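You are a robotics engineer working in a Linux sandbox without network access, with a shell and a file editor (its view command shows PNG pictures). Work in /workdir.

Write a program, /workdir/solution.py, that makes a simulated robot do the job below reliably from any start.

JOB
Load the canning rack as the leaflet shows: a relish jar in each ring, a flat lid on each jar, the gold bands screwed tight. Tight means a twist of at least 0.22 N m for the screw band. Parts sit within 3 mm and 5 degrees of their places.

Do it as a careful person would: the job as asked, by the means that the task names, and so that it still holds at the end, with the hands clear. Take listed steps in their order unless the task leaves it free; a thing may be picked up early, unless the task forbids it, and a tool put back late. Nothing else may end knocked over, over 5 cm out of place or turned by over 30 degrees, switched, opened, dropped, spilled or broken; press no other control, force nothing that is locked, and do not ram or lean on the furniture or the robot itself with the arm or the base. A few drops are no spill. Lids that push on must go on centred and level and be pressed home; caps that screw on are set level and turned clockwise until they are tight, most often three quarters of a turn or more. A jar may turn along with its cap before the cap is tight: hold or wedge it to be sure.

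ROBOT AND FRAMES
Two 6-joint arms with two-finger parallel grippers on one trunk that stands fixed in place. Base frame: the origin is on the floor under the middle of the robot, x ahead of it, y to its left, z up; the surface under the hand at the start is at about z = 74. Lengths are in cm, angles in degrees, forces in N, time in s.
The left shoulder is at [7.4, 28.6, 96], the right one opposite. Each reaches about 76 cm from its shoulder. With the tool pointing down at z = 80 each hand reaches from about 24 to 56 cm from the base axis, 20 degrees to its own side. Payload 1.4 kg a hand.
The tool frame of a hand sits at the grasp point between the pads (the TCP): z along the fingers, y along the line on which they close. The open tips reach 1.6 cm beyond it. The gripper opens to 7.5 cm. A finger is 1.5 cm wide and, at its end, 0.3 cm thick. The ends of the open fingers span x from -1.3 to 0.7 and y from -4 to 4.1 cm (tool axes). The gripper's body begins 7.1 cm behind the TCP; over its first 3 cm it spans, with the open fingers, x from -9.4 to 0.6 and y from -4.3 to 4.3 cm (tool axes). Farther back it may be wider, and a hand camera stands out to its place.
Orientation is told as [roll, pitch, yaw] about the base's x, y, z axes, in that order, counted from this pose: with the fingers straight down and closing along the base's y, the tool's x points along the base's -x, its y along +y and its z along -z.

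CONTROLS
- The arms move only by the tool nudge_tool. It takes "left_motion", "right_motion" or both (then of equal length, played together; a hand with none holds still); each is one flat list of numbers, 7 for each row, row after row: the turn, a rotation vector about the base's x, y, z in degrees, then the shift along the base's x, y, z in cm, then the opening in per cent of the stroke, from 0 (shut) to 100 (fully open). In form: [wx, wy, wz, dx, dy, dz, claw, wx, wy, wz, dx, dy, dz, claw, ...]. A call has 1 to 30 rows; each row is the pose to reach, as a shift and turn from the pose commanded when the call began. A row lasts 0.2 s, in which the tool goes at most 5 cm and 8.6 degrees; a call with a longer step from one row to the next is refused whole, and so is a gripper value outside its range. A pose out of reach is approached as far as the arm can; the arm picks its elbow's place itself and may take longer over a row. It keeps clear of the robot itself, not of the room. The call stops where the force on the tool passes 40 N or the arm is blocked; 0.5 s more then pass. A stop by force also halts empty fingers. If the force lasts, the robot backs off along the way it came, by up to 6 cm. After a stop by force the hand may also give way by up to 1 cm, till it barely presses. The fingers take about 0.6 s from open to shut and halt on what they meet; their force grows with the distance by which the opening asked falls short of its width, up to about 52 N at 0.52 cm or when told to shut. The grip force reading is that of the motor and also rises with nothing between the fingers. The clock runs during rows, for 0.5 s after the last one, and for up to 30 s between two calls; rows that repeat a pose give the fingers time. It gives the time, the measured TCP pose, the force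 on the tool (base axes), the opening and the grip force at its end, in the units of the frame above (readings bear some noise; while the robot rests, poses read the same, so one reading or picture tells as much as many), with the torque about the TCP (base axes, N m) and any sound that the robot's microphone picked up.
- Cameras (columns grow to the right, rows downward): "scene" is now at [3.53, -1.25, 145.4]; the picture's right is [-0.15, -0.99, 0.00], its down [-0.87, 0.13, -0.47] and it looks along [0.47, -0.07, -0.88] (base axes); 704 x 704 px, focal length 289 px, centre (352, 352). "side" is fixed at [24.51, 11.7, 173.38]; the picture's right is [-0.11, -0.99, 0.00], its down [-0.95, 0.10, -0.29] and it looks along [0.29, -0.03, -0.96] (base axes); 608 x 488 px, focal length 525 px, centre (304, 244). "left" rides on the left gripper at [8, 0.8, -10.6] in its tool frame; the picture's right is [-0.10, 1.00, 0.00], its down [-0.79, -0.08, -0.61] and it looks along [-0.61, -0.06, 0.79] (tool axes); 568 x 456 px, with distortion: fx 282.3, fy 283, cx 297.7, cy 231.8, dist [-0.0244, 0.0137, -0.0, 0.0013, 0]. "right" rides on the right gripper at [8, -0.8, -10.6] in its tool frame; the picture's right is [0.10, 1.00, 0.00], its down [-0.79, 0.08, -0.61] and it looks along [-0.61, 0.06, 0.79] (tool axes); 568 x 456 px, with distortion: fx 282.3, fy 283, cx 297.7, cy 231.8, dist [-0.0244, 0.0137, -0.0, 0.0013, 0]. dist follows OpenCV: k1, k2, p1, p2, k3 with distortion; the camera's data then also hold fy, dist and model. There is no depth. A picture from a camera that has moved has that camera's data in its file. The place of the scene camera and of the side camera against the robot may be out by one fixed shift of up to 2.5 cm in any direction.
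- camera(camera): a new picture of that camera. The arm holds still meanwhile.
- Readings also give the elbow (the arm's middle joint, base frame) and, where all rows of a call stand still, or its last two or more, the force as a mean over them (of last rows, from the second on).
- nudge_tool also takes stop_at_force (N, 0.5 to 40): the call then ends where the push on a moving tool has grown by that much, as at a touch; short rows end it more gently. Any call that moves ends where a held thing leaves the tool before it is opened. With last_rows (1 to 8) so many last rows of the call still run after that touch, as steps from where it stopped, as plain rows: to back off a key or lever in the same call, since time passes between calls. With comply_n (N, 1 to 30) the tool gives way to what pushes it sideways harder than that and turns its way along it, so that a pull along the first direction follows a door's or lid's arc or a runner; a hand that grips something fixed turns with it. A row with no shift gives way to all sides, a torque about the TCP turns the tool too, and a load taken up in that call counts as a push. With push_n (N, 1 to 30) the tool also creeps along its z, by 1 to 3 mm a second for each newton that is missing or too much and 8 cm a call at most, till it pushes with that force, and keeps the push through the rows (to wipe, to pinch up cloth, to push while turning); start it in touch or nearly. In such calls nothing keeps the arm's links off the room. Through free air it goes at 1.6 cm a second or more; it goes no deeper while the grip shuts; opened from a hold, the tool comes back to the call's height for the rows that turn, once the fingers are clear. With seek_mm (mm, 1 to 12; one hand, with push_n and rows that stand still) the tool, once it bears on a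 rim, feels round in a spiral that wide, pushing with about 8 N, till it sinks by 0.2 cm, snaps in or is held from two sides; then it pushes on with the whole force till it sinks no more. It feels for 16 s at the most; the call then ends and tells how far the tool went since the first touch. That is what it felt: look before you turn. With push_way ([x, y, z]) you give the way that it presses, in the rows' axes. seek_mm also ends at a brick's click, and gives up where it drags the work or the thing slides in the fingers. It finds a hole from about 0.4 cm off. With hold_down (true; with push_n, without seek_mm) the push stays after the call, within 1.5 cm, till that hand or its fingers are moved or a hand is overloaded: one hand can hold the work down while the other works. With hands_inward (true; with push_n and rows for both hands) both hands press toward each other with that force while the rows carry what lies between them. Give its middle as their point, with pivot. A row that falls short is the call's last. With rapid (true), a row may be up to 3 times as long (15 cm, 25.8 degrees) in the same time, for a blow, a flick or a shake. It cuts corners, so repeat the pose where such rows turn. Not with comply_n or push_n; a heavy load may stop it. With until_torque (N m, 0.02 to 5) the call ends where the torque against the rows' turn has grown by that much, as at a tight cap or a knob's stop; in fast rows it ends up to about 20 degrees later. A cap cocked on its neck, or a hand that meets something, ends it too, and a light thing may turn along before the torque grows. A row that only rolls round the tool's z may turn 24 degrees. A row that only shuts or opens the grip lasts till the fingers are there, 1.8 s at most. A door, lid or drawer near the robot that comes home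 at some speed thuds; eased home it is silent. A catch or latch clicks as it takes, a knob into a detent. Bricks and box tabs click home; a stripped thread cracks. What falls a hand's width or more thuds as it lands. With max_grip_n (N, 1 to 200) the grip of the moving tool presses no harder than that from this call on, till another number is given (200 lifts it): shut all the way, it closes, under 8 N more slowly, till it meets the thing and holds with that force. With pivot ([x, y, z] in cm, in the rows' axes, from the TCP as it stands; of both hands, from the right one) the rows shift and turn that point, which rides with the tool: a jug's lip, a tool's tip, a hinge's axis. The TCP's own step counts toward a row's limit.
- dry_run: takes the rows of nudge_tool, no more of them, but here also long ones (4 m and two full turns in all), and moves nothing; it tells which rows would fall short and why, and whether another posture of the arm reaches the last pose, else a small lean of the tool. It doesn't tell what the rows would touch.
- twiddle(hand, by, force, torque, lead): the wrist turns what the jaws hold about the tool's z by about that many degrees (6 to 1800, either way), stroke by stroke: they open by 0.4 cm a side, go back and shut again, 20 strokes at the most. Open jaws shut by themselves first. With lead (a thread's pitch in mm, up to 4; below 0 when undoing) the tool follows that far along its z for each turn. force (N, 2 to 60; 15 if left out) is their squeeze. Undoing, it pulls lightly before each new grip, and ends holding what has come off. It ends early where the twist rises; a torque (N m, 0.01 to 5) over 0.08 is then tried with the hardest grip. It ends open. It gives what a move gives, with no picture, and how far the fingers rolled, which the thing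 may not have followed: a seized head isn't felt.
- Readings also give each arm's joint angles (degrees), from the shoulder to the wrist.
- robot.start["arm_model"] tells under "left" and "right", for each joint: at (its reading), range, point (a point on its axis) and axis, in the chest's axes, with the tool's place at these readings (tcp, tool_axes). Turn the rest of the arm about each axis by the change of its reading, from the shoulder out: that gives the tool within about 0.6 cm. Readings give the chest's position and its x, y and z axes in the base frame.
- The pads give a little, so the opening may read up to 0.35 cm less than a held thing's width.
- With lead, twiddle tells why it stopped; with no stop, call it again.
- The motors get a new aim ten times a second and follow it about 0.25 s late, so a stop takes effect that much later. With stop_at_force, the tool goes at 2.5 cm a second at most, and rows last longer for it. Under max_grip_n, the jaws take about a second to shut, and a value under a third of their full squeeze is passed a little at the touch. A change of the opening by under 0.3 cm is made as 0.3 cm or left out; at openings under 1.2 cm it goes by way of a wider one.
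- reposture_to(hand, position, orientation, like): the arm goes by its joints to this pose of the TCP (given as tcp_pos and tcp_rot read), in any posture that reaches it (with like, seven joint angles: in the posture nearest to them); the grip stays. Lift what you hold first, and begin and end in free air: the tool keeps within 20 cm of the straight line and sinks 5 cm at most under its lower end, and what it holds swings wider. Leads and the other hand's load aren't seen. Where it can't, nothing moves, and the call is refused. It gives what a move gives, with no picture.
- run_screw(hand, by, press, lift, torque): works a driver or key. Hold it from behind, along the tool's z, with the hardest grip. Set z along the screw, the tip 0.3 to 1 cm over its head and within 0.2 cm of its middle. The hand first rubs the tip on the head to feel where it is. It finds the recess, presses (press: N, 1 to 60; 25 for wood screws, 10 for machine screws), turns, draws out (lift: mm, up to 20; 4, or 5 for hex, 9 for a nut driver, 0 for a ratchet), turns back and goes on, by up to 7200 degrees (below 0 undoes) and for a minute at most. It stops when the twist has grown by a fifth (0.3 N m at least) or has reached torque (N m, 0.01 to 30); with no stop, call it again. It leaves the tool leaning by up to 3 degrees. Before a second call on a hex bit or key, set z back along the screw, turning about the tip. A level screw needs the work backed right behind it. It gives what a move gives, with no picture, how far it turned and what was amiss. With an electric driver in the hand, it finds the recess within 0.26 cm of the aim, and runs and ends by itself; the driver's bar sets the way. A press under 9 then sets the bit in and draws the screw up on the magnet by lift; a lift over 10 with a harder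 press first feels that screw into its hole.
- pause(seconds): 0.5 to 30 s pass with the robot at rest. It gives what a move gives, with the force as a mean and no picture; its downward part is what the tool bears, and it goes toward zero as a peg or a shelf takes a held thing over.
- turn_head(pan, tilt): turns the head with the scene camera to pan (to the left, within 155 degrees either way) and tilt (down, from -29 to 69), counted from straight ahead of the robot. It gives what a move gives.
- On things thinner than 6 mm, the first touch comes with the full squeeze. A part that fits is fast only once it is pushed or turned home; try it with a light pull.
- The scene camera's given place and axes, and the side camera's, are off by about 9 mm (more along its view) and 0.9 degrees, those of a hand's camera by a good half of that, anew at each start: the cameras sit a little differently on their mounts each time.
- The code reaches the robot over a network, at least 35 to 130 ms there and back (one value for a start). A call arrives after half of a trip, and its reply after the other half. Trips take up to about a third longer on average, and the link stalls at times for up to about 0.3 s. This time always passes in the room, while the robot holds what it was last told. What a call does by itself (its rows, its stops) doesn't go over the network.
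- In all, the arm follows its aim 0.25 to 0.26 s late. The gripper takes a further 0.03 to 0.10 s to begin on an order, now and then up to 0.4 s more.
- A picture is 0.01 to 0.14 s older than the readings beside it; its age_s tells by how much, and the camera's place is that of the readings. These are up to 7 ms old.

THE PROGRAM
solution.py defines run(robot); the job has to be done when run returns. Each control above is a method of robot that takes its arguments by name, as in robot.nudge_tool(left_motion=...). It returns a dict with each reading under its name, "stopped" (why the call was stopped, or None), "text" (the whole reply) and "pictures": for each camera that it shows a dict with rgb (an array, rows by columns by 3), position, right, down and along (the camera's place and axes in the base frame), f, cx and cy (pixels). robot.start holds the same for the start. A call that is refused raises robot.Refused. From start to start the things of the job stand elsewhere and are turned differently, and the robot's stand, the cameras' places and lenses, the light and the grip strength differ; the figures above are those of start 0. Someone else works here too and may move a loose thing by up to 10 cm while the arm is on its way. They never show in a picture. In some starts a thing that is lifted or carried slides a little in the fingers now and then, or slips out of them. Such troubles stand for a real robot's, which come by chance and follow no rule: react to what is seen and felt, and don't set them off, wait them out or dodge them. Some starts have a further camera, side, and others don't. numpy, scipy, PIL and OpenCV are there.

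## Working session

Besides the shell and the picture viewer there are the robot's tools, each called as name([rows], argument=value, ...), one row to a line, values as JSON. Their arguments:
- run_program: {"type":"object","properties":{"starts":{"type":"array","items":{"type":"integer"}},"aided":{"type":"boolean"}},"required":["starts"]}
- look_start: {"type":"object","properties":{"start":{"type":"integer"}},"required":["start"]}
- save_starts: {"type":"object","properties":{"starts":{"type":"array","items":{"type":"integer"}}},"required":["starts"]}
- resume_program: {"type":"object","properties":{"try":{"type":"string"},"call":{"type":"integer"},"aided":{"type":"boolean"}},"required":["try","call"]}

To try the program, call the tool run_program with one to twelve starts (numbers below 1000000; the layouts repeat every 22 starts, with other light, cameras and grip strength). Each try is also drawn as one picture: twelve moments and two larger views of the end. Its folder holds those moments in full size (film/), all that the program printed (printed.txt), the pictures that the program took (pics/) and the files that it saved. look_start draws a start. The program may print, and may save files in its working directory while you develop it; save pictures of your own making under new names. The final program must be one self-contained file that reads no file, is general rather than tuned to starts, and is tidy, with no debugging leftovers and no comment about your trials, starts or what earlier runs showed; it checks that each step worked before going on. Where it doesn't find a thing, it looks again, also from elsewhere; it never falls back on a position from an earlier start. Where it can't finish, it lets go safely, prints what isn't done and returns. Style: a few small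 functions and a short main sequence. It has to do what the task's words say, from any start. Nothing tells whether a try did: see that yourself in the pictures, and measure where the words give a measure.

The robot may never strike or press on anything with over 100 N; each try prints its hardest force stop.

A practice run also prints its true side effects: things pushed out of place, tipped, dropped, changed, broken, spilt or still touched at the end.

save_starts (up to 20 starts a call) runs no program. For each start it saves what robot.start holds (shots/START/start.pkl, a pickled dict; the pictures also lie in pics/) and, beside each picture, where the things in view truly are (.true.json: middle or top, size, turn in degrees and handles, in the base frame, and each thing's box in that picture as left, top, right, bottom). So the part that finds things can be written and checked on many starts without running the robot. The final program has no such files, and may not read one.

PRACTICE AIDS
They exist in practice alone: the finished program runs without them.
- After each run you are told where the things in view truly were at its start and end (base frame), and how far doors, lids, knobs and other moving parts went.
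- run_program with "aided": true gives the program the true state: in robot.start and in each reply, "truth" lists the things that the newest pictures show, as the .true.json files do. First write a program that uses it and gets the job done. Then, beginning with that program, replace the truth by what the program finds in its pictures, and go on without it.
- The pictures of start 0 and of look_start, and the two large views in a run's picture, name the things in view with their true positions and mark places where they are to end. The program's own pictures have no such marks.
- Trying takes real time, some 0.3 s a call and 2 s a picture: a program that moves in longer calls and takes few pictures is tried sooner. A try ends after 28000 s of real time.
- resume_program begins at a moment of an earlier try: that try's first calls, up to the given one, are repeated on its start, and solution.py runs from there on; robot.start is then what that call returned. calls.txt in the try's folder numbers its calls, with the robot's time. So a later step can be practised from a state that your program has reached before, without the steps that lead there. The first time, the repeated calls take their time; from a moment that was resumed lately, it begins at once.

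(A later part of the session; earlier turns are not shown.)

run_program(starts=[222,223,224,225,226,227,228,229,230,231,244,245])

```text
start 222: the program ran to its end; ended at 1272 s after 644 calls; force stops 1, the hardest at 40 N; side effects: none; picture: runs/057_start222/film.png
truly, at the start (base frame, cm): canning rack middle [48.6, 2.9, 76.6], turned -89.0 degrees; relish jar middle [29.3, 2.9, 77.9], turned -147.0 degrees; flat lid middle [29.7, -14.9, 76.4], turned -93.0 degrees; relish jar middle [43.6, 22.4, 77.9], turned -66.0 degrees; flat lid middle [29.3, -23.5, 76.4], turned -93.0 degrees; relish jar middle [45.0, 36.5, 77.9], turned -60.0 degrees; flat lid middle [38.1, -15.4, 76.4], turned -93.0 degrees; relish jar middle [55.1, 20.5, 77.9], turned -117.0 degrees; flat lid middle [37.7, -23.9, 76.4], turned -93.0 degrees; screw band middle [48.0, -14.0, 74.7], turned -90.0 degrees; screw band middle [63.1, -30.2, 74.7], turned 47.0 degrees; screw band middle [59.0, -17.6, 74.7], turned 108.0 degrees; screw band middle [48.1, -23.6, 74.7], turned -50.0 degrees; white pizza box left back ear middle [31.5, -58.6, 74.1], turned to 0.0 degrees (shut 90.0, open 0.0); white pizza box left lid wing middle [32.4, -47.2, 74.1], turned to 0.0 degrees (shut 90.0, open 0.0); white pizza box back wall middle [42.5, -58.6, 74.1], turned to -0.0 degrees (shut 90.0, open 0.0)
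truly, at the end (base frame, cm): canning rack middle [48.6, 2.9, 76.6], turned -89.0 degrees; relish jar middle [53.3, -1.8, 78.7], turned -19.0 degrees; flat lid middle [53.2, 7.8, 82.6], turned 160.0 degrees; relish jar middle [43.6, 7.5, 78.7], turned 99.0 degrees; flat lid middle [43.6, 7.4, 82.6], turned -104.0 degrees; relish jar middle [43.8, -2.0, 78.7], turned -11.0 degrees; flat lid middle [53.3, -1.7, 82.6], turned 104.0 degrees; relish jar middle [53.2, 7.7, 78.7], turned 48.0 degrees; flat lid middle [43.8, -2.0, 82.6], turned 171.0 degrees; screw band middle [43.6, 7.5, 82.2], turned 43.0 degrees; screw band middle [53.3, -1.8, 82.2], turned 179.0 degrees; screw band middle [53.2, 7.7, 82.2], turned -145.0 degrees; screw band middle [43.8, -2.0, 82.2], turned 130.0 degrees; white pizza box left lid wing middle [32.4, -47.2, 74.1], turned to 0.0 degrees (shut 90.0, open 0.0); peg board middle [33.7, -19.4, 75.1], turned -93.0 degrees; white pizza box lid flap middle [42.5, -36.9, 74.1], turned to 0.0 degrees (shut 90.0, open 0.0)
truly, parts that move: white pizza box left back ear turns from 90 (shut) to 0 (open) degrees: 0 at the start, 0 to 0 on the way, 0 at the end; white pizza box left lid wing turns from 90 (shut) to 0 (open) degrees: 0 at the start, 0 to 0 on the way, 0 at the end; white pizza box back wall turns from 90 (shut) to 0 (open) degrees: -0 at the start, -0 to -0 on the way, -0 at the end; white pizza box lid flap turns from 90 (shut) to 0 (open) degrees: 0 at the start, 0 to 0 on the way, 0 at the end; white pizza box right lid wing turns from 90 (shut) to 0 (open) degrees: 0 at the start, 0 to 0 on the way, 0 at the end; white pizza box lid turns from 90 (shut) to 0 (open) degrees: 0 at the start, 0 to 0 on the way, 0 at the end
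the right arm stopped: stopped in row 1 (right hand): the force on the tool passed its limit at 40 N (the readings are from after the stop); the commanded pose is now the measured one

start 223: the program ran to its end; ended at 1890 s after 852 calls; force stops 0; side effects: none; picture: runs/057_start223/film.png
truly, at the start (base frame, cm): canning rack middle [32.4, 41.0, 76.6], turned -90.0 degrees; relish jar middle [29.5, 59.5, 77.9], turned 49.0 degrees; flat lid middle [19.7, 22.0, 76.4], turned -92.0 degrees; relish jar middle [50.5, 56.9, 77.9], turned 121.0 degrees; flat lid middle [19.4, 13.4, 76.4], turned -92.0 degrees; relish jar middle [21.5, 41.7, 77.8], turned -102.0 degrees; flat lid middle [28.1, 21.7, 76.4], turned -92.0 degrees; relish jar middle [53.2, 70.2, 77.9], turned -21.0 degrees; flat lid middle [27.8, 13.1, 76.4], turned -92.0 degrees; screw band middle [38.6, 21.1, 74.7], turned 173.0 degrees; screw band middle [39.1, 10.4, 74.7], turned 54.0 degrees; screw band middle [49.8, 36.0, 74.7], turned -140.0 degrees; screw band middle [49.5, 8.1, 74.7], turned -143.0 degrees; white pizza box lid flap middle [32.5, -1.9, 74.1], turned to 0.0 degrees (shut 90.0, open 0.0); peg board middle [23.7, 17.5, 75.1], turned -92.0 degrees; white pizza box left lid wing middle [22.4, -12.2, 74.1], turned to 0.0 degrees (shut 90.0, open 0.0)
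truly, at the end (base frame, cm): canning rack middle [32.5, 41.9, 76.6], turned -91.0 degrees; relish jar middle [37.5, 46.6, 78.7], turned 146.0 degrees; flat lid middle [37.5, 46.6, 82.6], turned 134.0 degrees; relish jar middle [37.3, 37.1, 78.7], turned -106.0 degrees; flat lid middle [37.3, 37.1, 82.6], turned 93.0 degrees; relish jar middle [27.6, 46.9, 78.7], turned 112.0 degrees; flat lid middle [27.6, 46.9, 82.6], turned -139.0 degrees; relish jar middle [27.7, 37.3, 78.7], turned -156.0 degrees; flat lid middle [27.7, 37.3, 82.6], turned -75.0 degrees; screw band middle [37.3, 37.1, 82.2], turned -82.0 degrees; screw band middle [27.7, 37.3, 82.2], turned -91.0 degrees; screw band middle [37.5, 46.6, 82.2], turned -34.0 degrees; screw band middle [27.6, 46.9, 82.2], turned -1.0 degrees; white pizza box left side middle [21.4, -35.2, 74.1], turned to 0.0 degrees (shut 90.0, open 0.0); white pizza box middle [32.5, -35.2, 74.1], turned 0.0 degrees; white pizza box left back ear middle [21.5, -23.6, 74.1], turned to 0.0 degrees (shut 90.0, open 0.0)
truly, parts that move: white pizza box lid flap turns from 90 (shut) to 0 (open) degrees: 0 at the start, 0 to 0 on the way, 0 at the end; white pizza box left lid wing turns from 90 (shut) to 0 (open) degrees: 0 at the start, 0 to 0 on the way, 0 at the end; white pizza box left side turns from 90 (shut) to 0 (open) degrees: 0 at the start, 0 to 0 on the way, 0 at the end; white pizza box left back ear turns from 90 (shut) to 0 (open) degrees: 0 at the start, 0 to 0 on the way, 0 at the end; white pizza box lid turns from 90 (shut) to 0 (open) degrees: 0 at the start, 0 to 0 on the way, 0 at the end; white pizza box right lid wing turns from 90 (shut) to 0 (open) degrees: 0 at the start, 0 to 0 on the way, 0 at the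 end
the lid has slid under the band

start 224: the program ran to its end; ended at 859 s after 397 calls; force stops 0; side effects: none; picture: runs/057_start224/film.png
truly, at the start (base frame, cm): canning rack middle [37.7, 10.4, 76.6], turned -90.0 degrees; relish jar middle [32.1, 40.4, 77.9], turned -46.0 degrees; flat lid middle [22.9, -9.5, 76.4], turned -90.0 degrees; relish jar middle [35.7, 31.1, 77.9], turned -83.0 degrees; flat lid middle [22.9, -18.1, 76.4], turned -90.0 degrees; relish jar middle [50.3, 32.8, 77.9], turned -65.0 degrees; flat lid middle [31.3, -9.5, 76.4], turned -90.0 degrees; relish jar middle [56.2, 19.6, 77.9], turned 17.0 degrees; flat lid middle [31.3, -18.1, 76.4], turned -90.0 degrees; screw band middle [41.8, -7.7, 74.7], turned -89.0 degrees; screw band middle [55.2, 3.5, 74.7], turned -53.0 degrees; screw band middle [52.4, -6.4, 74.7], turned -158.0 degrees; screw band middle [65.8, -22.9, 74.7], turned -11.0 degrees; peg board middle [27.1, -13.8, 75.1], turned -90.0 degrees; white pizza box lid flap middle [37.5, -31.9, 74.1], turned to 0.0 degrees (shut 90.0, open 0.0); white pizza box left lid wing middle [27.4, -42.2, 74.1], turned to 0.0 degrees (shut 90.0, open 0.0)
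truly, at the end (base frame, cm): canning rack middle [37.7, 10.4, 76.6], turned -90.0 degrees; relish jar middle [42.6, 5.4, 78.7], turned -91.0 degrees; flat lid middle [42.6, 5.5, 82.6], turned -2.0 degrees; relish jar middle [42.7, 15.0, 78.7], turned -107.0 degrees; flat lid middle [33.0, 5.5, 82.6], turned 48.0 degrees; relish jar middle [33.1, 15.1, 78.7], turned -96.0 degrees; flat lid middle [33.7, -4.6, 74.9], turned -82.0 degrees; relish jar middle [33.1, 5.5, 78.7], turned -26.0 degrees; flat lid middle [42.8, 15.0, 82.6], turned 31.0 degrees; screw band middle [41.8, -7.7, 74.7], turned -89.0 degrees; screw band middle [55.2, 3.5, 74.7], turned -53.0 degrees; screw band middle [52.4, -6.4, 74.7], turned -158.0 degrees; screw band middle [65.8, -22.9, 74.7], turned -11.0 degrees; white pizza box left lid wing middle [27.4, -42.2, 74.1], turned to 0.0 degrees (shut 90.0, open 0.0); white pizza box lid flap middle [37.5, -31.9, 74.1], turned to 0.0 degrees (shut 90.0, open 0.0); white pizza box lid middle [37.5, -42.5, 74.1], turned to 0.0 degrees (shut 90.0, open 0.0)
truly, parts that move: white pizza box lid flap turns from 90 (shut) to 0 (open) degrees: 0 at the start, 0 to 0 on the way, 0 at the end; white pizza box left lid wing turns from 90 (shut) to 0 (open) degrees: 0 at the start, 0 to 0 on the way, 0 at the end; white pizza box lid turns from 90 (shut) to 0 (open) degrees: 0 at the start, 0 to 0 on the way, 0 at the end
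the left arm stopped: stopped in row 7 (left hand): the held thing left the tool; the commanded pose is now the measured one
the left hand cannot get at the lid
the left hand cannot get at the lid
the left hand cannot get at the lid
no hand can get at a lid
the left hand cannot get at the lid
the left hand cannot get at the lid
the left hand cannot get at the lid
the left hand cannot get at the lid
the left hand cannot get at the lid
the left hand cannot get at the lid
the left hand cannot get at the lid
the left hand cannot get at the lid
the left hand cannot get at the lid
the left hand cannot get at the lid
the left hand cannot get at the lid
the left hand cannot get at the lid
the left hand cannot get at the lid
the left hand cannot get at the lid
the left hand cannot get at the lid
not done in ring 1: lid, band, tightening, last check
not done in ring 2: band, tightening, last check
not done in ring 3: band, tightening, last check
not done in ring 4: band, tightening, last check

start 225: the program ran to its end; ended at 1355 s after 657 calls; force stops 0; side effects: none; picture: runs/057_start225/film.png
truly, at the start (base frame, cm): canning rack middle [55.1, -1.9, 76.6], turned -142.0 degrees; relish jar middle [44.0, 12.4, 77.9], turned -40.0 degrees; flat lid middle [26.8, -7.0, 76.4], turned -137.0 degrees; relish jar middle [66.1, 16.7, 77.9], turned -57.0 degrees; flat lid middle [20.5, -12.9, 76.4], turned -137.0 degrees; relish jar middle [67.7, 29.3, 77.9], turned 27.0 degrees; flat lid middle [32.5, -13.2, 76.4], turned -137.0 degrees; relish jar middle [76.0, 12.0, 77.9], turned 73.0 degrees; flat lid middle [26.2, -19.0, 76.4], turned -137.0 degrees; screw band middle [38.5, -42.3, 74.7], turned 130.0 degrees; screw band middle [34.3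, 2.9, 74.7], turned 80.0 degrees; screw band middle [59.1, -36.2, 74.7], turned 106.0 degrees; screw band middle [47.9, -25.3, 74.7], turned 113.0 degrees; peg board middle [26.5, -13.0, 75.1], turned -137.0 degrees; white pizza box lid flap middle [21.6, -31.4, 74.1], turned to 0.0 degrees (shut 90.0, open 0.0); white pizza box lid middle [14.1, -38.9, 74.1], turned to 0.0 degrees (shut 90.0, open 0.0)
truly, at the end (base frame, cm): canning rack middle [55.7, -1.4, 76.6], turned -143.0 degrees; relish jar middle [62.5, -2.2, 78.7], turned 147.0 degrees; flat lid middle [62.5, -2.2, 82.6], turned 10.0 degrees; relish jar middle [56.7, 5.2, 78.7], turned 60.0 degrees; flat lid middle [48.9, -0.4, 82.6], turned 8.0 degrees; relish jar middle [54.6, -8.1, 78.7], turned 133.0 degrees; flat lid middle [54.5, -8.1, 82.6], turned 27.0 degrees; relish jar middle [48.9, -0.3, 78.7], turned -179.0 degrees; flat lid middle [56.8, 5.1, 82.6], turned -71.0 degrees; screw band middle [56.7, 5.2, 82.2], turned -127.0 degrees; screw band middle [48.9, -0.3, 82.2], turned 126.0 degrees; screw band middle [62.5, -2.2, 82.2], turned -106.0 degrees; screw band middle [54.6, -8.1, 82.2], turned -140.0 degrees; white pizza box lid flap middle [21.6, -31.4, 74.1], turned to 0.0 degrees (shut 90.0, open 0.0); white pizza box right lid wing middle [21.4, -45.8, 74.1], turned to 0.0 degrees (shut 90.0, open 0.0); white pizza box lid middle [14.1, -38.9, 74.1], turned to 0.0 degrees (shut 90.0, open 0.0)
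truly, parts that move: white pizza box lid flap turns from 90 (shut) to 0 (open) degrees: 0 at the start, 0 to 0 on the way, 0 at the end; white pizza box lid turns from 90 (shut) to 0 (open) degrees: 0 at the start, 0 to 0 on the way, 0 at the end; white pizza box right lid wing turns from 90 (shut) to 0 (open) degrees: 0 at the start, 0 to 0 on the way, 0 at the end; white pizza box left lid wing turns from 90 (shut) to 0 (open) degrees: 0 at the start, 0 to 0 on the way, 0 at the end

start 226: the program ran to its end; ended at 1389 s after 700 calls; force stops 0; side effects: none; picture: runs/057_start226/film.png
truly, at the start (base frame, cm): canning rack middle [47.6, -1.7, 76.6], turned -121.0 degrees; relish jar middle [60.5, 25.1, 77.9], turned -138.0 degrees; flat lid middle [24.7, -10.3, 76.4], turned -137.0 degrees; relish jar middle [69.2, -7.7, 77.9], turned 34.0 degrees; flat lid middle [18.5, -16.2, 76.4], turned -137.0 degrees; relish jar middle [61.2, 13.3, 77.9], turned -50.0 degrees; flat lid middle [30.5, -16.4, 76.4], turned -137.0 degrees; relish jar middle [75.1, 9.0, 77.9], turned 69.0 degrees; flat lid middle [24.2, -22.3, 76.4], turned -137.0 degrees; screw band middle [42.7, -25.7, 74.7], turned -125.0 degrees; screw band middle [28.2, -31.2, 74.7], turned -142.0 degrees; screw band middle [61.3, -15.7, 74.7], turned -48.0 degrees; screw band middle [43.4, -45.6, 74.7], turned -112.0 degrees; peg board middle [24.5, -16.3, 75.1], turned -137.0 degrees; white pizza box lid flap middle [18.1, -35.0, 74.1], turned to 0.0 degrees (shut 90.0, open 0.0); white pizza box lid middle [10.6, -42.5, 74.1], turned to 0.0 degrees (shut 90.0, open 0.0)
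truly, at the end (base frame, cm): canning rack middle [47.6, -1.7, 76.6], turned -121.0 degrees; relish jar middle [49.2, -8.2, 78.7], turned -13.0 degrees; flat lid middle [49.2, -8.2, 82.6], turned 82.0 degrees; relish jar middle [45.8, 4.9, 78.7], turned -151.0 degrees; flat lid middle [41.0, -3.4, 82.6], turned -176.0 degrees; relish jar middle [54.1, 0.0, 78.7], turned 123.0 degrees; flat lid middle [54.1, 0.0, 82.6], turned 128.0 degrees; relish jar middle [41.0, -3.3, 78.7], turned -128.0 degrees; flat lid middle [45.8, 4.9, 82.6], turned -151.0 degrees; screw band middle [54.1, 0.0, 82.2], turned 25.0 degrees; screw band middle [41.0, -3.3, 82.2], turned 134.0 degrees; screw band middle [45.8, 4.9, 82.2], turned 128.0 degrees; screw band middle [49.2, -8.2, 82.2], turned 93.0 degrees; white pizza box lid flap middle [18.1, -35.0, 74.1], turned to 0.0 degrees (shut 90.0, open 0.0); white pizza box lid middle [10.6, -42.5, 74.1], turned to 0.0 degrees (shut 90.0, open 0.0); white pizza box right lid wing middle [17.9, -49.4, 74.1], turned to 0.0 degrees (shut 90.0, open 0.0)
truly, parts that move: white pizza box lid flap turns from 90 (shut) to 0 (open) degrees: 0 at the start, 0 to 0 on the way, 0 at the end; white pizza box lid turns from 90 (shut) to 0 (open) degrees: 0 at the start, 0 to 0 on the way, 0 at the end; white pizza box right lid wing turns from 90 (shut) to 0 (open) degrees: 0 at the start, 0 to 0 on the way, 0 at the end; white pizza box left lid wing turns from 90 (shut) to 0 (open) degrees: 0 at the start, 0 to 0 on the way, 0 at the end

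start 227: the program ran to its end; ended at 1382 s after 643 calls; force stops 0; side effects: none; picture: runs/057_start227/film.png
truly, at the start (base frame, cm): canning rack middle [38.5, 35.0, 76.6], turned -90.0 degrees; relish jar middle [29.0, 68.9, 77.9], turned 149.0 degrees; flat lid middle [25.0, 16.4, 76.4], turned -98.0 degrees; relish jar middle [50.0, 54.5, 77.9], turned 26.0 degrees; flat lid middle [23.9, 7.9, 76.4], turned -98.0 degrees; relish jar middle [47.7, 66.3, 77.9], turned -29.0 degrees; flat lid middle [33.4, 15.3, 76.4], turned -98.0 degrees; relish jar middle [22.0, 44.0, 77.9], turned 96.0 degrees; flat lid middle [32.2, 6.7, 76.4], turned -98.0 degrees; screw band middle [54.7, 32.9, 74.7], turned 20.0 degrees; screw band middle [45.1, 2.1, 74.7], turned -110.0 degrees; screw band middle [58.9, 1.8, 74.7], turned -75.0 degrees; screw band middle [43.2, 12.9, 74.7], turned 70.0 degrees; peg board middle [28.6, 11.6, 75.1], turned -98.0 degrees; white pizza box lid flap middle [37.5, -6.9, 74.1], turned to 0.0 degrees (shut 90.0, open 0.0); white pizza box left lid wing middle [27.4, -17.2, 74.1], turned to 0.0 degrees (shut 90.0, open 0.0)
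truly, at the end (base frame, cm): canning rack middle [38.8, 34.6, 76.6], turned -91.0 degrees; relish jar middle [34.0, 29.9, 78.7], turned -52.0 degrees; flat lid middle [34.0, 29.9, 82.6], turned -83.0 degrees; relish jar middle [43.5, 29.7, 78.7], turned 143.0 degrees; flat lid middle [34.1, 39.5, 82.6], turned 179.0 degrees; relish jar middle [34.1, 39.5, 78.7], turned 29.0 degrees; flat lid middle [43.6, 29.7, 82.6], turned 149.0 degrees; relish jar middle [43.6, 39.3, 78.7], turned -132.0 degrees; flat lid middle [43.7, 39.3, 82.6], turned 172.0 degrees; screw band middle [34.1, 39.5, 82.2], turned 37.0 degrees; screw band middle [43.5, 29.7, 82.2], turned 46.0 degrees; screw band middle [34.0, 29.9, 82.2], turned 47.0 degrees; screw band middle [43.6, 39.3, 82.2], turned -130.0 degrees; white pizza box left back ear middle [26.5, -28.6, 74.1], turned to 0.0 degrees (shut 90.0, open 0.0); white pizza box left side middle [26.4, -40.2, 74.1], turned to 0.0 degrees (shut 90.0, open 0.0); white pizza box back wall middle [37.5, -28.6, 74.1], turned to -0.0 degrees (shut 90.0, open 0.0)
truly, parts that move: white pizza box lid flap turns from 90 (shut) to 0 (open) degrees: 0 at the start, 0 to 0 on the way, 0 at the end; white pizza box left lid wing turns from 90 (shut) to 0 (open) degrees: 0 at the start, 0 to 0 on the way, 0 at the end; white pizza box left back ear turns from 90 (shut) to 0 (open) degrees: 0 at the start, 0 to 0 on the way, 0 at the end; white pizza box left side turns from 90 (shut) to 0 (open) degrees: 0 at the start, 0 to 0 on the way, 0 at the end; white pizza box back wall turns from 90 (shut) to 0 (open) degrees: -0 at the start, -0 to -0 on the way, -0 at the end; white pizza box lid turns from 90 (shut) to 0 (open) degrees: 0 at the start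, 0 to 0 on the way, 0 at the end; white pizza box right lid wing turns from 90 (shut) to 0 (open) degrees: 0 at the start, 0 to 0 on the way, 0 at the end

start 228: the program ran to its end; ended at 1533 s after 777 calls; force stops 0; side effects: none; picture: runs/057_start228/film.png
truly, at the start (base frame, cm): canning rack middle [50.1, 5.1, 76.6], turned -136.0 degrees; relish jar middle [54.7, 26.6, 77.9], turned -68.0 degrees; flat lid middle [26.8, 0.4, 76.4], turned -129.0 degrees; relish jar middle [40.7, 18.5, 77.9], turned 144.0 degrees; flat lid middle [21.4, -6.2, 76.4], turned -129.0 degrees; relish jar middle [65.4, 21.8, 77.9], turned -50.0 degrees; flat lid middle [33.3, -4.9, 76.4], turned -129.0 degrees; relish jar middle [76.1, 24.9, 77.9], turned 40.0 degrees; flat lid middle [27.9, -11.6, 76.4], turned -129.0 degrees; screw band middle [38.4, -22.8, 74.7], turned -48.0 degrees; screw band middle [59.3, -9.5, 74.7], turned -12.0 degrees; screw band middle [34.1, -34.0, 74.7], turned -119.0 degrees; screw band middle [46.7, -16.2, 74.7], turned 20.0 degrees; peg board middle [27.3, -5.6, 75.1], turned -129.0 degrees; white pizza box lid flap middle [21.6, -24.4, 74.1], turned to 0.0 degrees (shut 90.0, open 0.0); white pizza box lid middle [14.1, -31.9, 74.1], turned to 0.0 degrees (shut 90.0, open 0.0)
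truly, at the end (base frame, cm): canning rack middle [48.1, 2.6, 76.6], turned -119.0 degrees; relish jar middle [54.6, 4.2, 78.7], turned 107.0 degrees; flat lid middle [50.1, -3.9, 82.6], turned 66.0 degrees; relish jar middle [50.0, -3.9, 78.7], turned -26.0 degrees; flat lid middle [41.4, 0.8, 82.6], turned 82.0 degrees; relish jar middle [46.1, 9.2, 78.7], turned 62.0 degrees; flat lid middle [54.5, 4.2, 82.6], turned 143.0 degrees; relish jar middle [41.4, 0.8, 78.7], turned -143.0 degrees; flat lid middle [46.2, 9.2, 82.6], turned 95.0 degrees; screw band middle [46.1, 9.2, 82.2], turned 65.0 degrees; screw band middle [50.0, -3.9, 82.2], turned 155.0 degrees; screw band middle [41.4, 0.8, 82.2], turned 118.0 degrees; screw band middle [54.6, 4.2, 82.2], turned -169.0 degrees; white pizza box right lid wing middle [21.5, -38.8, 74.1], turned to 0.0 degrees (shut 90.0, open 0.0); white pizza box lid flap middle [21.6, -24.4, 74.1], turned to 0.0 degrees (shut 90.0, open 0.0); white pizza box lid middle [14.1, -31.9, 74.1], turned to 0.0 degrees (shut 90.0, open 0.0)
truly, parts that move: white pizza box lid flap turns from 90 (shut) to 0 (open) degrees: 0 at the start, 0 to 0 on the way, 0 at the end; white pizza box lid turns from 90 (shut) to 0 (open) degrees: 0 at the start, 0 to 0 on the way, 0 at the end; white pizza box right lid wing turns from 90 (shut) to 0 (open) degrees: 0 at the start, 0 to 0 on the way, 0 at the end; white pizza box left lid wing turns from 90 (shut) to 0 (open) degrees: 0 at the start, 0 to 0 on the way, 0 at the end
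the lid has slid under the band

start 229: the program ran to its end; ended at 1235 s after 615 calls; force stops 0; side effects: none; picture: runs/057_start229/film.png
truly, at the start (base frame, cm): canning rack middle [43.0, 3.7, 76.6], turned -87.0 degrees; relish jar middle [31.5, 33.2, 77.9], turned -153.0 degrees; flat lid middle [31.1, -15.6, 76.4], turned -98.0 degrees; relish jar middle [42.3, 37.7, 77.9], turned 1.0 degrees; flat lid middle [29.9, -24.1, 76.4], turned -98.0 degrees; relish jar middle [57.2, 25.8, 77.9], turned 135.0 degrees; flat lid middle [39.4, -16.8, 76.4], turned -98.0 degrees; relish jar middle [53.1, 36.1, 77.9], turned 77.0 degrees; flat lid middle [38.2, -25.3, 76.4], turned -98.0 degrees; screw band middle [59.7, 8.7, 74.7], turned 84.0 degrees; screw band middle [54.9, -18.5, 74.7], turned -97.0 degrees; screw band middle [63.7, -19.4, 74.7], turned 65.0 degrees; screw band middle [66.6, -30.7, 74.7], turned -153.0 degrees; white pizza box left lid wing middle [32.4, -47.2, 74.1], turned to 0.0 degrees (shut 90.0, open 0.0); white pizza box left back ear middle [31.5, -58.6, 74.1], turned to 0.0 degrees (shut 90.0, open 0.0); white pizza box lid middle [42.5, -47.5, 74.1], turned to 0.0 degrees (shut 90.0, open 0.0)
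truly, at the end (base frame, cm): canning rack middle [43.0, 3.7, 76.6], turned -87.0 degrees; relish jar middle [38.4, -1.5, 78.7], turned -37.0 degrees; flat lid middle [47.6, 8.5, 82.6], turned -137.0 degrees; relish jar middle [47.6, 8.5, 78.7], turned 113.0 degrees; flat lid middle [37.9, 8.2, 82.6], turned -133.0 degrees; relish jar middle [47.9, -0.9, 78.7], turned -97.0 degrees; flat lid middle [47.9, -0.9, 82.6], turned 118.0 degrees; relish jar middle [37.9, 8.2, 78.7], turned 103.0 degrees; flat lid middle [38.4, -1.4, 82.6], turned -173.0 degrees; screw band middle [38.4, -1.5, 82.2], turned -122.0 degrees; screw band middle [47.9, -0.9, 82.2], turned 29.0 degrees; screw band middle [47.6, 8.5, 82.2], turned -105.0 degrees; screw band middle [37.9, 8.2, 82.2], turned 22.0 degrees; peg board middle [34.6, -20.5, 75.1], turned -98.0 degrees; white pizza box left lid wing middle [32.4, -47.2, 74.1], turned to 0.0 degrees (shut 90.0, open 0.0); white pizza box lid flap middle [42.5, -36.9, 74.1], turned to 0.0 degrees (shut 90.0, open 0.0)
truly, parts that move: white pizza box left lid wing turns from 90 (shut) to 0 (open) degrees: 0 at the start, 0 to 0 on the way, 0 at the end; white pizza box left back ear turns from 90 (shut) to 0 (open) degrees: 0 at the start, 0 to 0 on the way, 0 at the end; white pizza box lid turns from 90 (shut) to 0 (open) degrees: 0 at the start, 0 to 0 on the way, 0 at the end; white pizza box lid flap turns from 90 (shut) to 0 (open) degrees: 0 at the start, 0 to 0 on the way, 0 at the end; white pizza box right lid wing turns from 90 (shut) to 0 (open) degrees: 0 at the start, 0 to 0 on the way, 0 at the end

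start 230: the program ran to its end; ended at 1649 s after 802 calls; force stops 0; side effects: none; picture: runs/057_start230/film.png
truly, at the start (base frame, cm): canning rack middle [54.2, 3.5, 76.6], turned -144.0 degrees; relish jar middle [59.6, 31.1, 77.9], turned 160.0 degrees; flat lid middle [29.1, 0.0, 76.4], turned -143.0 degrees; relish jar middle [69.1, 26.8, 77.9], turned 153.0 degrees; flat lid middle [22.3, -5.2, 76.4], turned -143.0 degrees; relish jar middle [75.6, 14.1, 77.9], turned -43.0 degrees; flat lid middle [34.2, -6.7, 76.4], turned -143.0 degrees; relish jar middle [79.6, 23.7, 77.9], turned 77.0 degrees; flat lid middle [27.4, -11.9, 76.4], turned -143.0 degrees; screw band middle [37.3, 14.6, 74.7], turned -32.0 degrees; screw band middle [40.4, -15.0, 74.7], turned 121.0 degrees; screw band middle [49.8, -19.7, 74.7], turned -132.0 degrees; screw band middle [33.2, -20.9, 74.7], turned 59.0 degrees; peg board middle [28.2, -5.9, 75.1], turned -143.0 degrees; white pizza box lid flap middle [21.6, -24.4, 74.1], turned to 0.0 degrees (shut 90.0, open 0.0); white pizza box lid middle [14.1, -31.9, 74.1], turned to 0.0 degrees (shut 90.0, open 0.0)
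truly, at the end (base frame, cm): canning rack middle [54.4, 3.9, 76.6], turned -142.0 degrees; relish jar middle [61.3, 3.1, 78.7], turned -73.0 degrees; flat lid middle [47.8, 4.5, 82.6], turned 58.0 degrees; relish jar middle [53.7, -2.9, 78.7], turned -56.0 degrees; flat lid middle [55.3, 10.7, 82.6], turned 159.0 degrees; relish jar middle [55.3, 10.7, 78.7], turned 121.0 degrees; flat lid middle [53.7, -2.9, 82.6], turned 16.0 degrees; relish jar middle [47.8, 4.6, 78.7], turned -93.0 degrees; flat lid middle [61.3, 3.2, 82.6], turned 53.0 degrees; screw band middle [47.8, 4.6, 82.2], turned 69.0 degrees; screw band middle [61.3, 3.1, 82.2], turned -163.0 degrees; screw band middle [53.7, -2.9, 82.2], turned -40.0 degrees; screw band middle [55.3, 10.7, 82.2], turned -154.0 degrees; white pizza box right lid wing middle [21.5, -38.8, 74.1], turned to 0.0 degrees (shut 90.0, open 0.0); white pizza box lid flap middle [21.6, -24.4, 74.1], turned to 0.0 degrees (shut 90.0, open 0.0); white pizza box lid middle [14.1, -31.9, 74.1], turned to 0.0 degrees (shut 90.0, open 0.0)
truly, parts that move: white pizza box lid flap turns from 90 (shut) to 0 (open) degrees: 0 at the start, 0 to 0 on the way, 0 at the end; white pizza box lid turns from 90 (shut) to 0 (open) degrees: 0 at the start, 0 to 0 on the way, 0 at the end; white pizza box right lid wing turns from 90 (shut) to 0 (open) degrees: 0 at the start, 0 to 0 on the way, 0 at the end; white pizza box left lid wing turns from 90 (shut) to 0 (open) degrees: 0 at the start, 0 to 0 on the way, 0 at the end
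the jar is not where it should be

start 231: the program ran to its end; ended at 1513 s after 726 calls; force stops 0; side effects: none; picture: runs/057_start231/film.png
truly, at the start (base frame, cm): canning rack middle [50.5, -0.2, 76.6], turned -129.0 degrees; relish jar middle [58.3, 22.0, 77.9], turned -29.0 degrees; flat lid middle [25.3, -9.7, 76.4], turned -130.0 degrees; relish jar middle [66.5, 30.1, 77.9], turned -27.0 degrees; flat lid middle [19.8, -16.3, 76.4], turned -130.0 degrees; relish jar middle [73.5, 4.1, 77.9], turned 15.0 degrees; flat lid middle [31.8, -15.1, 76.4], turned -130.0 degrees; relish jar middle [69.0, 17.7, 77.9], turned 118.0 degrees; flat lid middle [26.3, -21.7, 76.4], turned -130.0 degrees; screw band middle [47.3, -25.9, 74.7], turned -48.0 degrees; screw band middle [40.4, -20.7, 74.7], turned -119.0 degrees; screw band middle [52.0, -40.6, 74.7], turned 105.0 degrees; screw band middle [36.0, -38.7, 74.7], turned -5.0 degrees; peg board middle [25.8, -15.7, 75.1], turned -130.0 degrees; white pizza box lid flap middle [21.6, -31.4, 74.1], turned to 0.0 degrees (shut 90.0, open 0.0); white pizza box lid middle [14.1, -38.9, 74.1], turned to 0.0 degrees (shut 90.0, open 0.0)
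truly, at the end (base frame, cm): canning rack middle [51.6, 0.7, 76.6], turned -130.0 degrees; relish jar middle [58.5, 1.2, 78.7], turned 163.0 degrees; flat lid middle [52.1, -6.0, 82.6], turned -10.0 degrees; relish jar middle [51.1, 7.5, 78.7], turned 75.0 degrees; flat lid middle [44.8, 0.1, 82.6], turned 97.0 degrees; relish jar middle [44.8, 0.1, 78.7], turned 177.0 degrees; flat lid middle [58.5, 1.1, 82.6], turned 143.0 degrees; relish jar middle [52.1, -6.0, 78.7], turned -136.0 degrees; flat lid middle [51.1, 7.5, 82.6], turned 159.0 degrees; screw band middle [58.5, 1.2, 82.2], turned 122.0 degrees; screw band middle [51.1, 7.5, 82.2], turned 40.0 degrees; screw band middle [52.1, -6.0, 82.2], turned -138.0 degrees; screw band middle [44.8, 0.1, 82.2], turned 160.0 degrees; white pizza box lid flap middle [21.6, -31.4, 74.1], turned to 0.0 degrees (shut 90.0, open 0.0); white pizza box lid middle [14.1, -38.9, 74.1], turned to 0.0 degrees (shut 90.0, open 0.0); white pizza box right lid wing middle [21.4, -45.8, 74.1], turned to 0.0 degrees (shut 90.0, open 0.0)
truly, parts that move: white pizza box lid flap turns from 90 (shut) to 0 (open) degrees: 0 at the start, 0 to 0 on the way, 0 at the end; white pizza box lid turns from 90 (shut) to 0 (open) degrees: 0 at the start, 0 to 0 on the way, 0 at the end; white pizza box right lid wing turns from 90 (shut) to 0 (open) degrees: 0 at the start, 0 to 0 on the way, 0 at the end; white pizza box left lid wing turns from 90 (shut) to 0 (open) degrees: 0 at the start, 0 to 0 on the way, 0 at the end

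start 244: the program ran to its end; ended at 1330 s after 687 calls; force stops 0; side effects: none; picture: runs/057_start244/film.png
truly, at the start (base frame, cm): canning rack middle [48.6, 2.9, 76.6], turned -89.0 degrees; relish jar middle [29.3, 2.9, 77.9], turned -147.0 degrees; flat lid middle [29.7, -14.9, 76.4], turned -93.0 degrees; relish jar middle [43.6, 22.4, 77.9], turned -66.0 degrees; flat lid middle [29.3, -23.5, 76.4], turned -93.0 degrees; relish jar middle [45.0, 36.5, 77.9], turned -60.0 degrees; flat lid middle [38.1, -15.4, 76.4], turned -93.0 degrees; relish jar middle [55.1, 20.5, 77.9], turned -117.0 degrees; flat lid middle [37.7, -23.9, 76.4], turned -93.0 degrees; screw band middle [48.0, -14.0, 74.7], turned -90.0 degrees; screw band middle [63.1, -30.2, 74.7], turned 47.0 degrees; screw band middle [59.0, -17.6, 74.7], turned 108.0 degrees; screw band middle [48.1, -23.6, 74.7], turned -50.0 degrees; peg board middle [33.7, -19.4, 75.1], turned -93.0 degrees; white pizza box lid flap middle [42.5, -36.9, 74.1], turned to 0.0 degrees (shut 90.0, open 0.0); white pizza box left lid wing middle [32.4, -47.2, 74.1], turned to 0.0 degrees (shut 90.0, open 0.0)
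truly, at the end (base frame, cm): canning rack middle [48.6, 2.9, 76.6], turned -89.0 degrees; relish jar middle [53.5, -1.8, 78.7], turned -20.0 degrees; flat lid middle [53.3, 7.6, 82.6], turned 121.0 degrees; relish jar middle [43.8, -2.0, 78.7], turned 69.0 degrees; flat lid middle [43.7, 7.4, 82.6], turned -85.0 degrees; relish jar middle [43.7, 7.4, 78.7], turned 38.0 degrees; flat lid middle [53.5, -1.8, 82.6], turned 104.0 degrees; relish jar middle [53.3, 7.6, 78.7], turned 2.0 degrees; flat lid middle [43.7, -2.1, 82.6], turned 169.0 degrees; screw band middle [43.7, 7.4, 82.2], turned 63.0 degrees; screw band middle [53.5, -1.8, 82.2], turned -178.0 degrees; screw band middle [43.8, -2.0, 82.2], turned -93.0 degrees; screw band middle [53.3, 7.6, 82.2], turned 32.0 degrees; white pizza box left lid wing middle [32.4, -47.2, 74.1], turned to 0.0 degrees (shut 90.0, open 0.0); peg board middle [33.7, -19.4, 75.1], turned -93.0 degrees; white pizza box lid flap middle [42.5, -36.9, 74.1], turned to 0.0 degrees (shut 90.0, open 0.0)
truly, parts that move: white pizza box lid flap turns from 90 (shut) to 0 (open) degrees: 0 at the start, 0 to 0 on the way, 0 at the end; white pizza box left lid wing turns from 90 (shut) to 0 (open) degrees: 0 at the start, 0 to 0 on the way, 0 at the end; white pizza box right lid wing turns from 90 (shut) to 0 (open) degrees: 0 at the start, 0 to 0 on the way, 0 at the end; white pizza box lid turns from 90 (shut) to 0 (open) degrees: 0 at the start, 0 to 0 on the way, 0 at the end

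start 245: the program ran to its end; ended at 1999 s after 750 calls; force stops 0; side effects: none; picture: runs/057_start245/film.png
truly, at the start (base frame, cm): canning rack middle [32.4, 41.0, 76.6], turned -90.0 degrees; relish jar middle [29.4, 59.5, 77.9], turned 49.0 degrees; flat lid middle [19.7, 22.0, 76.4], turned -92.0 degrees; relish jar middle [50.5, 56.9, 77.9], turned 121.0 degrees; flat lid middle [19.4, 13.4, 76.4], turned -92.0 degrees; relish jar middle [21.5, 41.7, 77.8], turned -102.0 degrees; flat lid middle [28.1, 21.7, 76.4], turned -92.0 degrees; relish jar middle [53.1, 70.2, 77.9], turned -21.0 degrees; flat lid middle [27.8, 13.1, 76.4], turned -92.0 degrees; screw band middle [38.6, 21.1, 74.7], turned 173.0 degrees; screw band middle [39.1, 10.4, 74.7], turned 54.0 degrees; screw band middle [49.8, 36.0, 74.7], turned -140.0 degrees; screw band middle [49.5, 8.1, 74.7], turned -143.0 degrees; white pizza box lid flap middle [32.5, -1.9, 74.1], turned to 0.0 degrees (shut 90.0, open 0.0); peg board middle [23.7, 17.5, 75.1], turned -92.0 degrees; white pizza box left lid wing middle [22.4, -12.2, 74.1], turned to 0.0 degrees (shut 90.0, open 0.0)
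truly, at the end (base frame, cm): canning rack middle [32.4, 41.1, 76.6], turned -90.0 degrees; relish jar middle [37.5, 36.3, 78.7], turned 9.0 degrees; flat lid middle [19.7, 22.0, 76.4], turned -92.0 degrees; relish jar middle [27.5, 46.1, 78.7], turned -114.0 degrees; flat lid middle [19.4, 13.4, 76.4], turned -92.0 degrees; relish jar middle [20.3, 40.9, 78.5], turned -86.0 degrees; flat lid middle [28.1, 21.7, 76.4], turned -92.0 degrees; relish jar middle [53.1, 70.2, 77.9], turned -21.0 degrees; flat lid middle [27.8, 13.1, 76.4], turned -92.0 degrees; screw band middle [38.6, 21.1, 74.7], turned 173.0 degrees; screw band middle [39.1, 10.4, 74.7], turned 54.0 degrees; screw band middle [49.8, 36.0, 74.7], turned -140.0 degrees; screw band middle [49.5, 8.1, 74.7], turned -143.0 degrees; peg board middle [23.7, 17.5, 75.1], turned -92.0 degrees; white pizza box left side middle [21.4, -35.2, 74.1], turned to 0.0 degrees (shut 90.0, open 0.0); white pizza box middle [32.5, -35.2, 74.1], turned 0.0 degrees
truly, parts that move: white pizza box lid flap turns from 90 (shut) to 0 (open) degrees: 0 at the start, 0 to 0 on the way, 0 at the end; white pizza box left lid wing turns from 90 (shut) to 0 (open) degrees: 0 at the start, 0 to 0 on the way, 0 at the end; white pizza box left side turns from 90 (shut) to 0 (open) degrees: 0 at the start, 0 to 0 on the way, 0 at the end; white pizza box left back ear turns from 90 (shut) to 0 (open) degrees: 0 at the start, 0 to 0 on the way, 0 at the end; white pizza box lid turns from 90 (shut) to 0 (open) degrees: 0 at the start, 0 to 0 on the way, 0 at the end
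the left arm stopped: stopped in row 11 (left hand): the held thing left the tool; the commanded pose is now the measured one
the jar is not where it was
the jar is not where it was
the jar is not where it was
the jar is not where it was
the jar is not where it was
the jar is not where it was
the jar is not where it was
the jar is not where it was
the jar is not where it was
the jar is not where it was
the jar is not where it was
the jar is not where it was
the jar is not where it was
the jar is not where it was
the jar is not where it was
the jar is not where it was
the jar is not where it was
the jar is not where it was
the jar is not where it was
not done in ring 1: lid, band, tightening, last check
not done in ring 2: jar, lid, band, tightening, last check
not done in ring 3: lid, band, tightening, last check
not done in ring 4: jar, lid, band, tightening, last check
```

```bash
cd /workdir; cat dev/pm.py; for s in 224 245; do ls runs/057_start$s/pics | tr '\n' ' ' | cut -c1-1800; echo; grep -n "left the tool" runs/057_start$s/calls.txt | cut -c1-200; done; head -5 runs/057_start224/calls.txt | cut -c1-200
```

```text
"""montage of a try's own pictures: pm.py RUN_startN cols scale name..."""
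import sys,cv2,numpy as np,glob
run,cols,k=sys.argv[1],int(sys.argv[2]),float(sys.argv[3]);ims=[]
for n in sys.argv[4:]:
    f=glob.glob(f'/workdir/runs/{run}/pics/{int(n):03d}_*.png')[0];im=cv2.imread(f)
    if 'scene' in f: im=cv2.resize(im[170:400,190:476],(568,456),interpolation=cv2.INTER_CUBIC)
    im=cv2.resize(im,(int(568*k),int(456*k)),interpolation=cv2.INTER_AREA);im=np.clip(im*1.15,0,255).astype(np.uint8)
    cv2.putText(im,f.split('/')[-1][:-4],(3,16),0,.55,(0,255,255),1);ims.append(im)
while len(ims)%cols: ims.append(ims[0]*0)
cv2.imwrite('/workdir/view/a.png',np.vstack([np.hstack(ims[i:i+cols]) for i in range(0,len(ims),cols)]))
000_left.json 000_left.png 000_right.json 000_right.png 000_scene.json 000_scene.png 000_side.json 000_side.png 005_scene.json 005_scene.png 007_left.json 007_left.png 010_left.json 010_left.png 012_left.json 012_left.png 015_left.json 015_left.png 017_left.json 017_left.png 021_right.json 021_right.png 024_right.json 024_right.png 026_right.json 026_right.png 029_right.json 029_right.png 031_right.json 031_right.png 035_scene.json 035_scene.png 036_scene.json 036_scene.png 040_left.json 040_left.png 044_left.json 044_left.png 052_left.json 052_left.png 061_left.json 061_left.png 064_left.json 064_left.png 071_left.json 071_left.png 082_left.json 082_left.png 085_left.json 085_left.png 091_left.json 091_left.png 099_left.json 099_left.png 102_left.json 102_left.png 109_left.json 109_left.png 118_left.json 118_left.png 121_left.json 121_left.png 136_left.json 136_left.png 140_left.json 140_left.png 142_left.json 142_left.png 145_scene.json 145_scene.png 149_left.json 149_left.png 156_left.json 156_left.png 159_scene.json 159_scene.png 162_left.json 162_left.png 170_left.json 170_left.png 172_scene.json 172_scene.png 175_left.json 175_left.png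 183_left.json 183_left.png 185_scene.json 185_scene.png 188_left.json 188_left.png 190_left.json 190_left.png 196_left.json 196_left.png 199_left.json 199_left.png 201_left.json 201_left.png 203_left.json 203_left.png 207_left.json 207_left.png 210_left.json 210_left.png 212_left.json 212_left.png 218_left.json 218_left.png 221_left.json 221_left.png 224_left.json 224_left.png 227_left.json 227_left.png 229_left.json 229_left.png 236_left.json 236_left.png 239_left.json 239_left.png 241_left.json 241_left.png 244_left.json 244_left.png 248_left.json 248_left.png 255_left.json 255_left.png 257_scene.json 257_scene.png 260_left.json 2

000_left.json 000_left.png 000_right.json 000_right.png 000_scene.json 000_scene.png 000_side.json 000_side.png 005_scene.json 005_scene.png 007_left.json 007_left.png 010_left.json 010_left.png 012_left.json 012_left.png 015_left.json 015_left.png 017_left.json 017_left.png 021_right.json 021_right.png 024_right.json 024_right.png 027_right.json 027_right.png 029_right.json 029_right.png 032_right.json 032_right.png 036_scene.json 036_scene.png 037_scene.json 037_scene.png 040_scene.json 040_scene.png 044_scene.json 044_scene.png 048_left.json 048_left.png 051_left.json 051_left.png 053_left.json 053_left.png 056_left.json 056_left.png 059_left.json 059_left.png 061_left.json 061_left.png 064_left.json 064_left.png 067_left.json 067_left.png 069_left.json 069_left.png 072_left.json 072_left.png 074_left.json 074_left.png 077_left.json 077_left.png 080_left.json 080_left.png 082_left.json 082_left.png 086_left.json 086_left.png 088_left.json 088_left.png 092_left.json 092_left.png 094_left.json 094_left.png 098_left.json 098_left.png 100_left.json 100_left.png 104_left.json 104_left.png 106_left.json 106_left.png 109_scene.json 109_scene.png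 112_left.json 112_left.png 115_left.json 115_left.png 131_left.json 131_left.png 133_scene.json 133_scene.png 136_left.json 136_left.png 139_left.json 139_left.png 143_left.json 143_left.png 146_left.json 146_left.png 149_left.json 149_left.png 152_left.json 152_left.png 157_left.json 157_left.png 165_left.json 165_left.png 167_left.json 167_left.png 174_left.json 174_left.png 182_left.json 182_left.png 184_left.json 184_left.png 189_left.json 189_left.png 191_scene.json 191_scene.png 193_scene.json 193_scene.png 196_scene.json 196_scene.png 199_left.json 199_left.png 201_left.json 201_left.png 203_left.json 203_left.png 205_left.js

1 2.4 s nudge_tool
2 5.0 s nudge_tool
3 6.2 s turn_head
4 6.3 s camera
5 10.6 s nudge_tool
```

View /workdir/runs/057_start224/film.png

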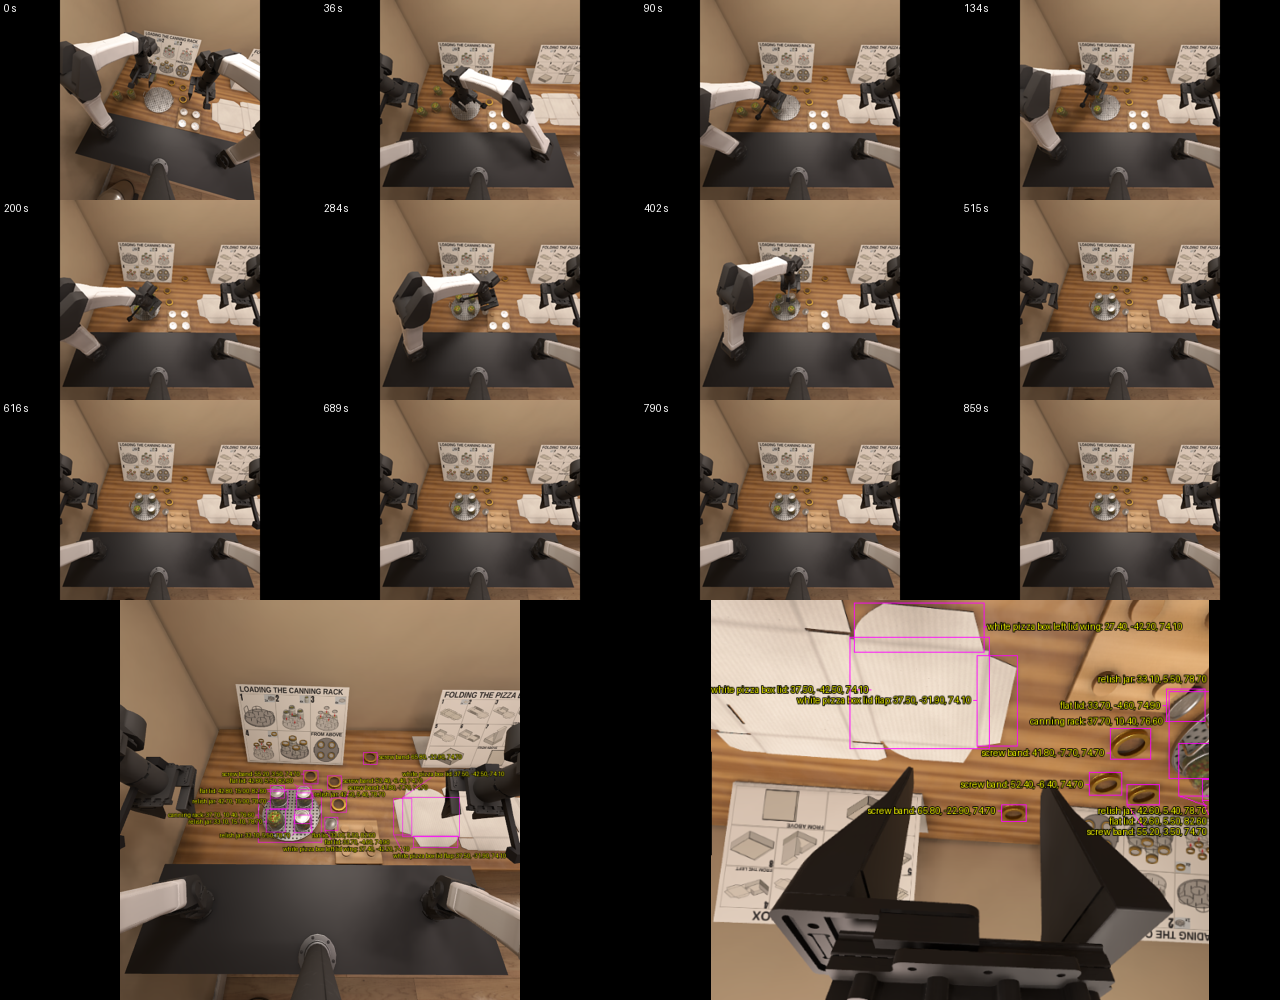

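View /workdir/runs/057_start245/film.png

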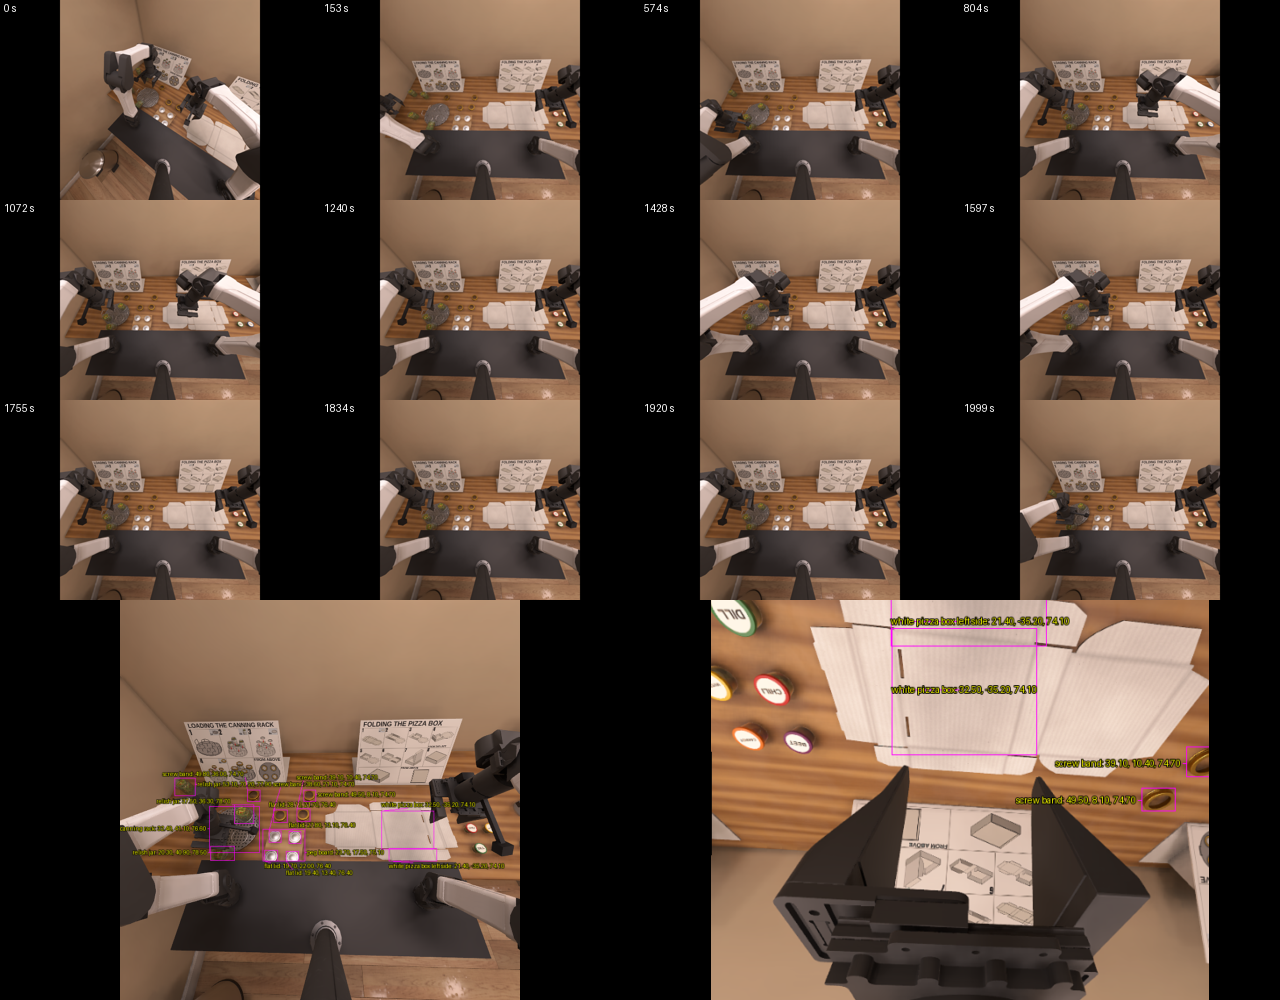

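```bash
cd /workdir; python3 dev/pm.py 057_start245 3 0.8 112 115 131 136 139 143 189 199 201; cp view/a.png view/b.png; python3 dev/pm.py 057_start224 3 0.8 244 248 255 257 260 $(ls runs/057_start224/pics | grep png | cut -c1-3 | awk '$1>260' | head -4)
```

```text
(no output)
```

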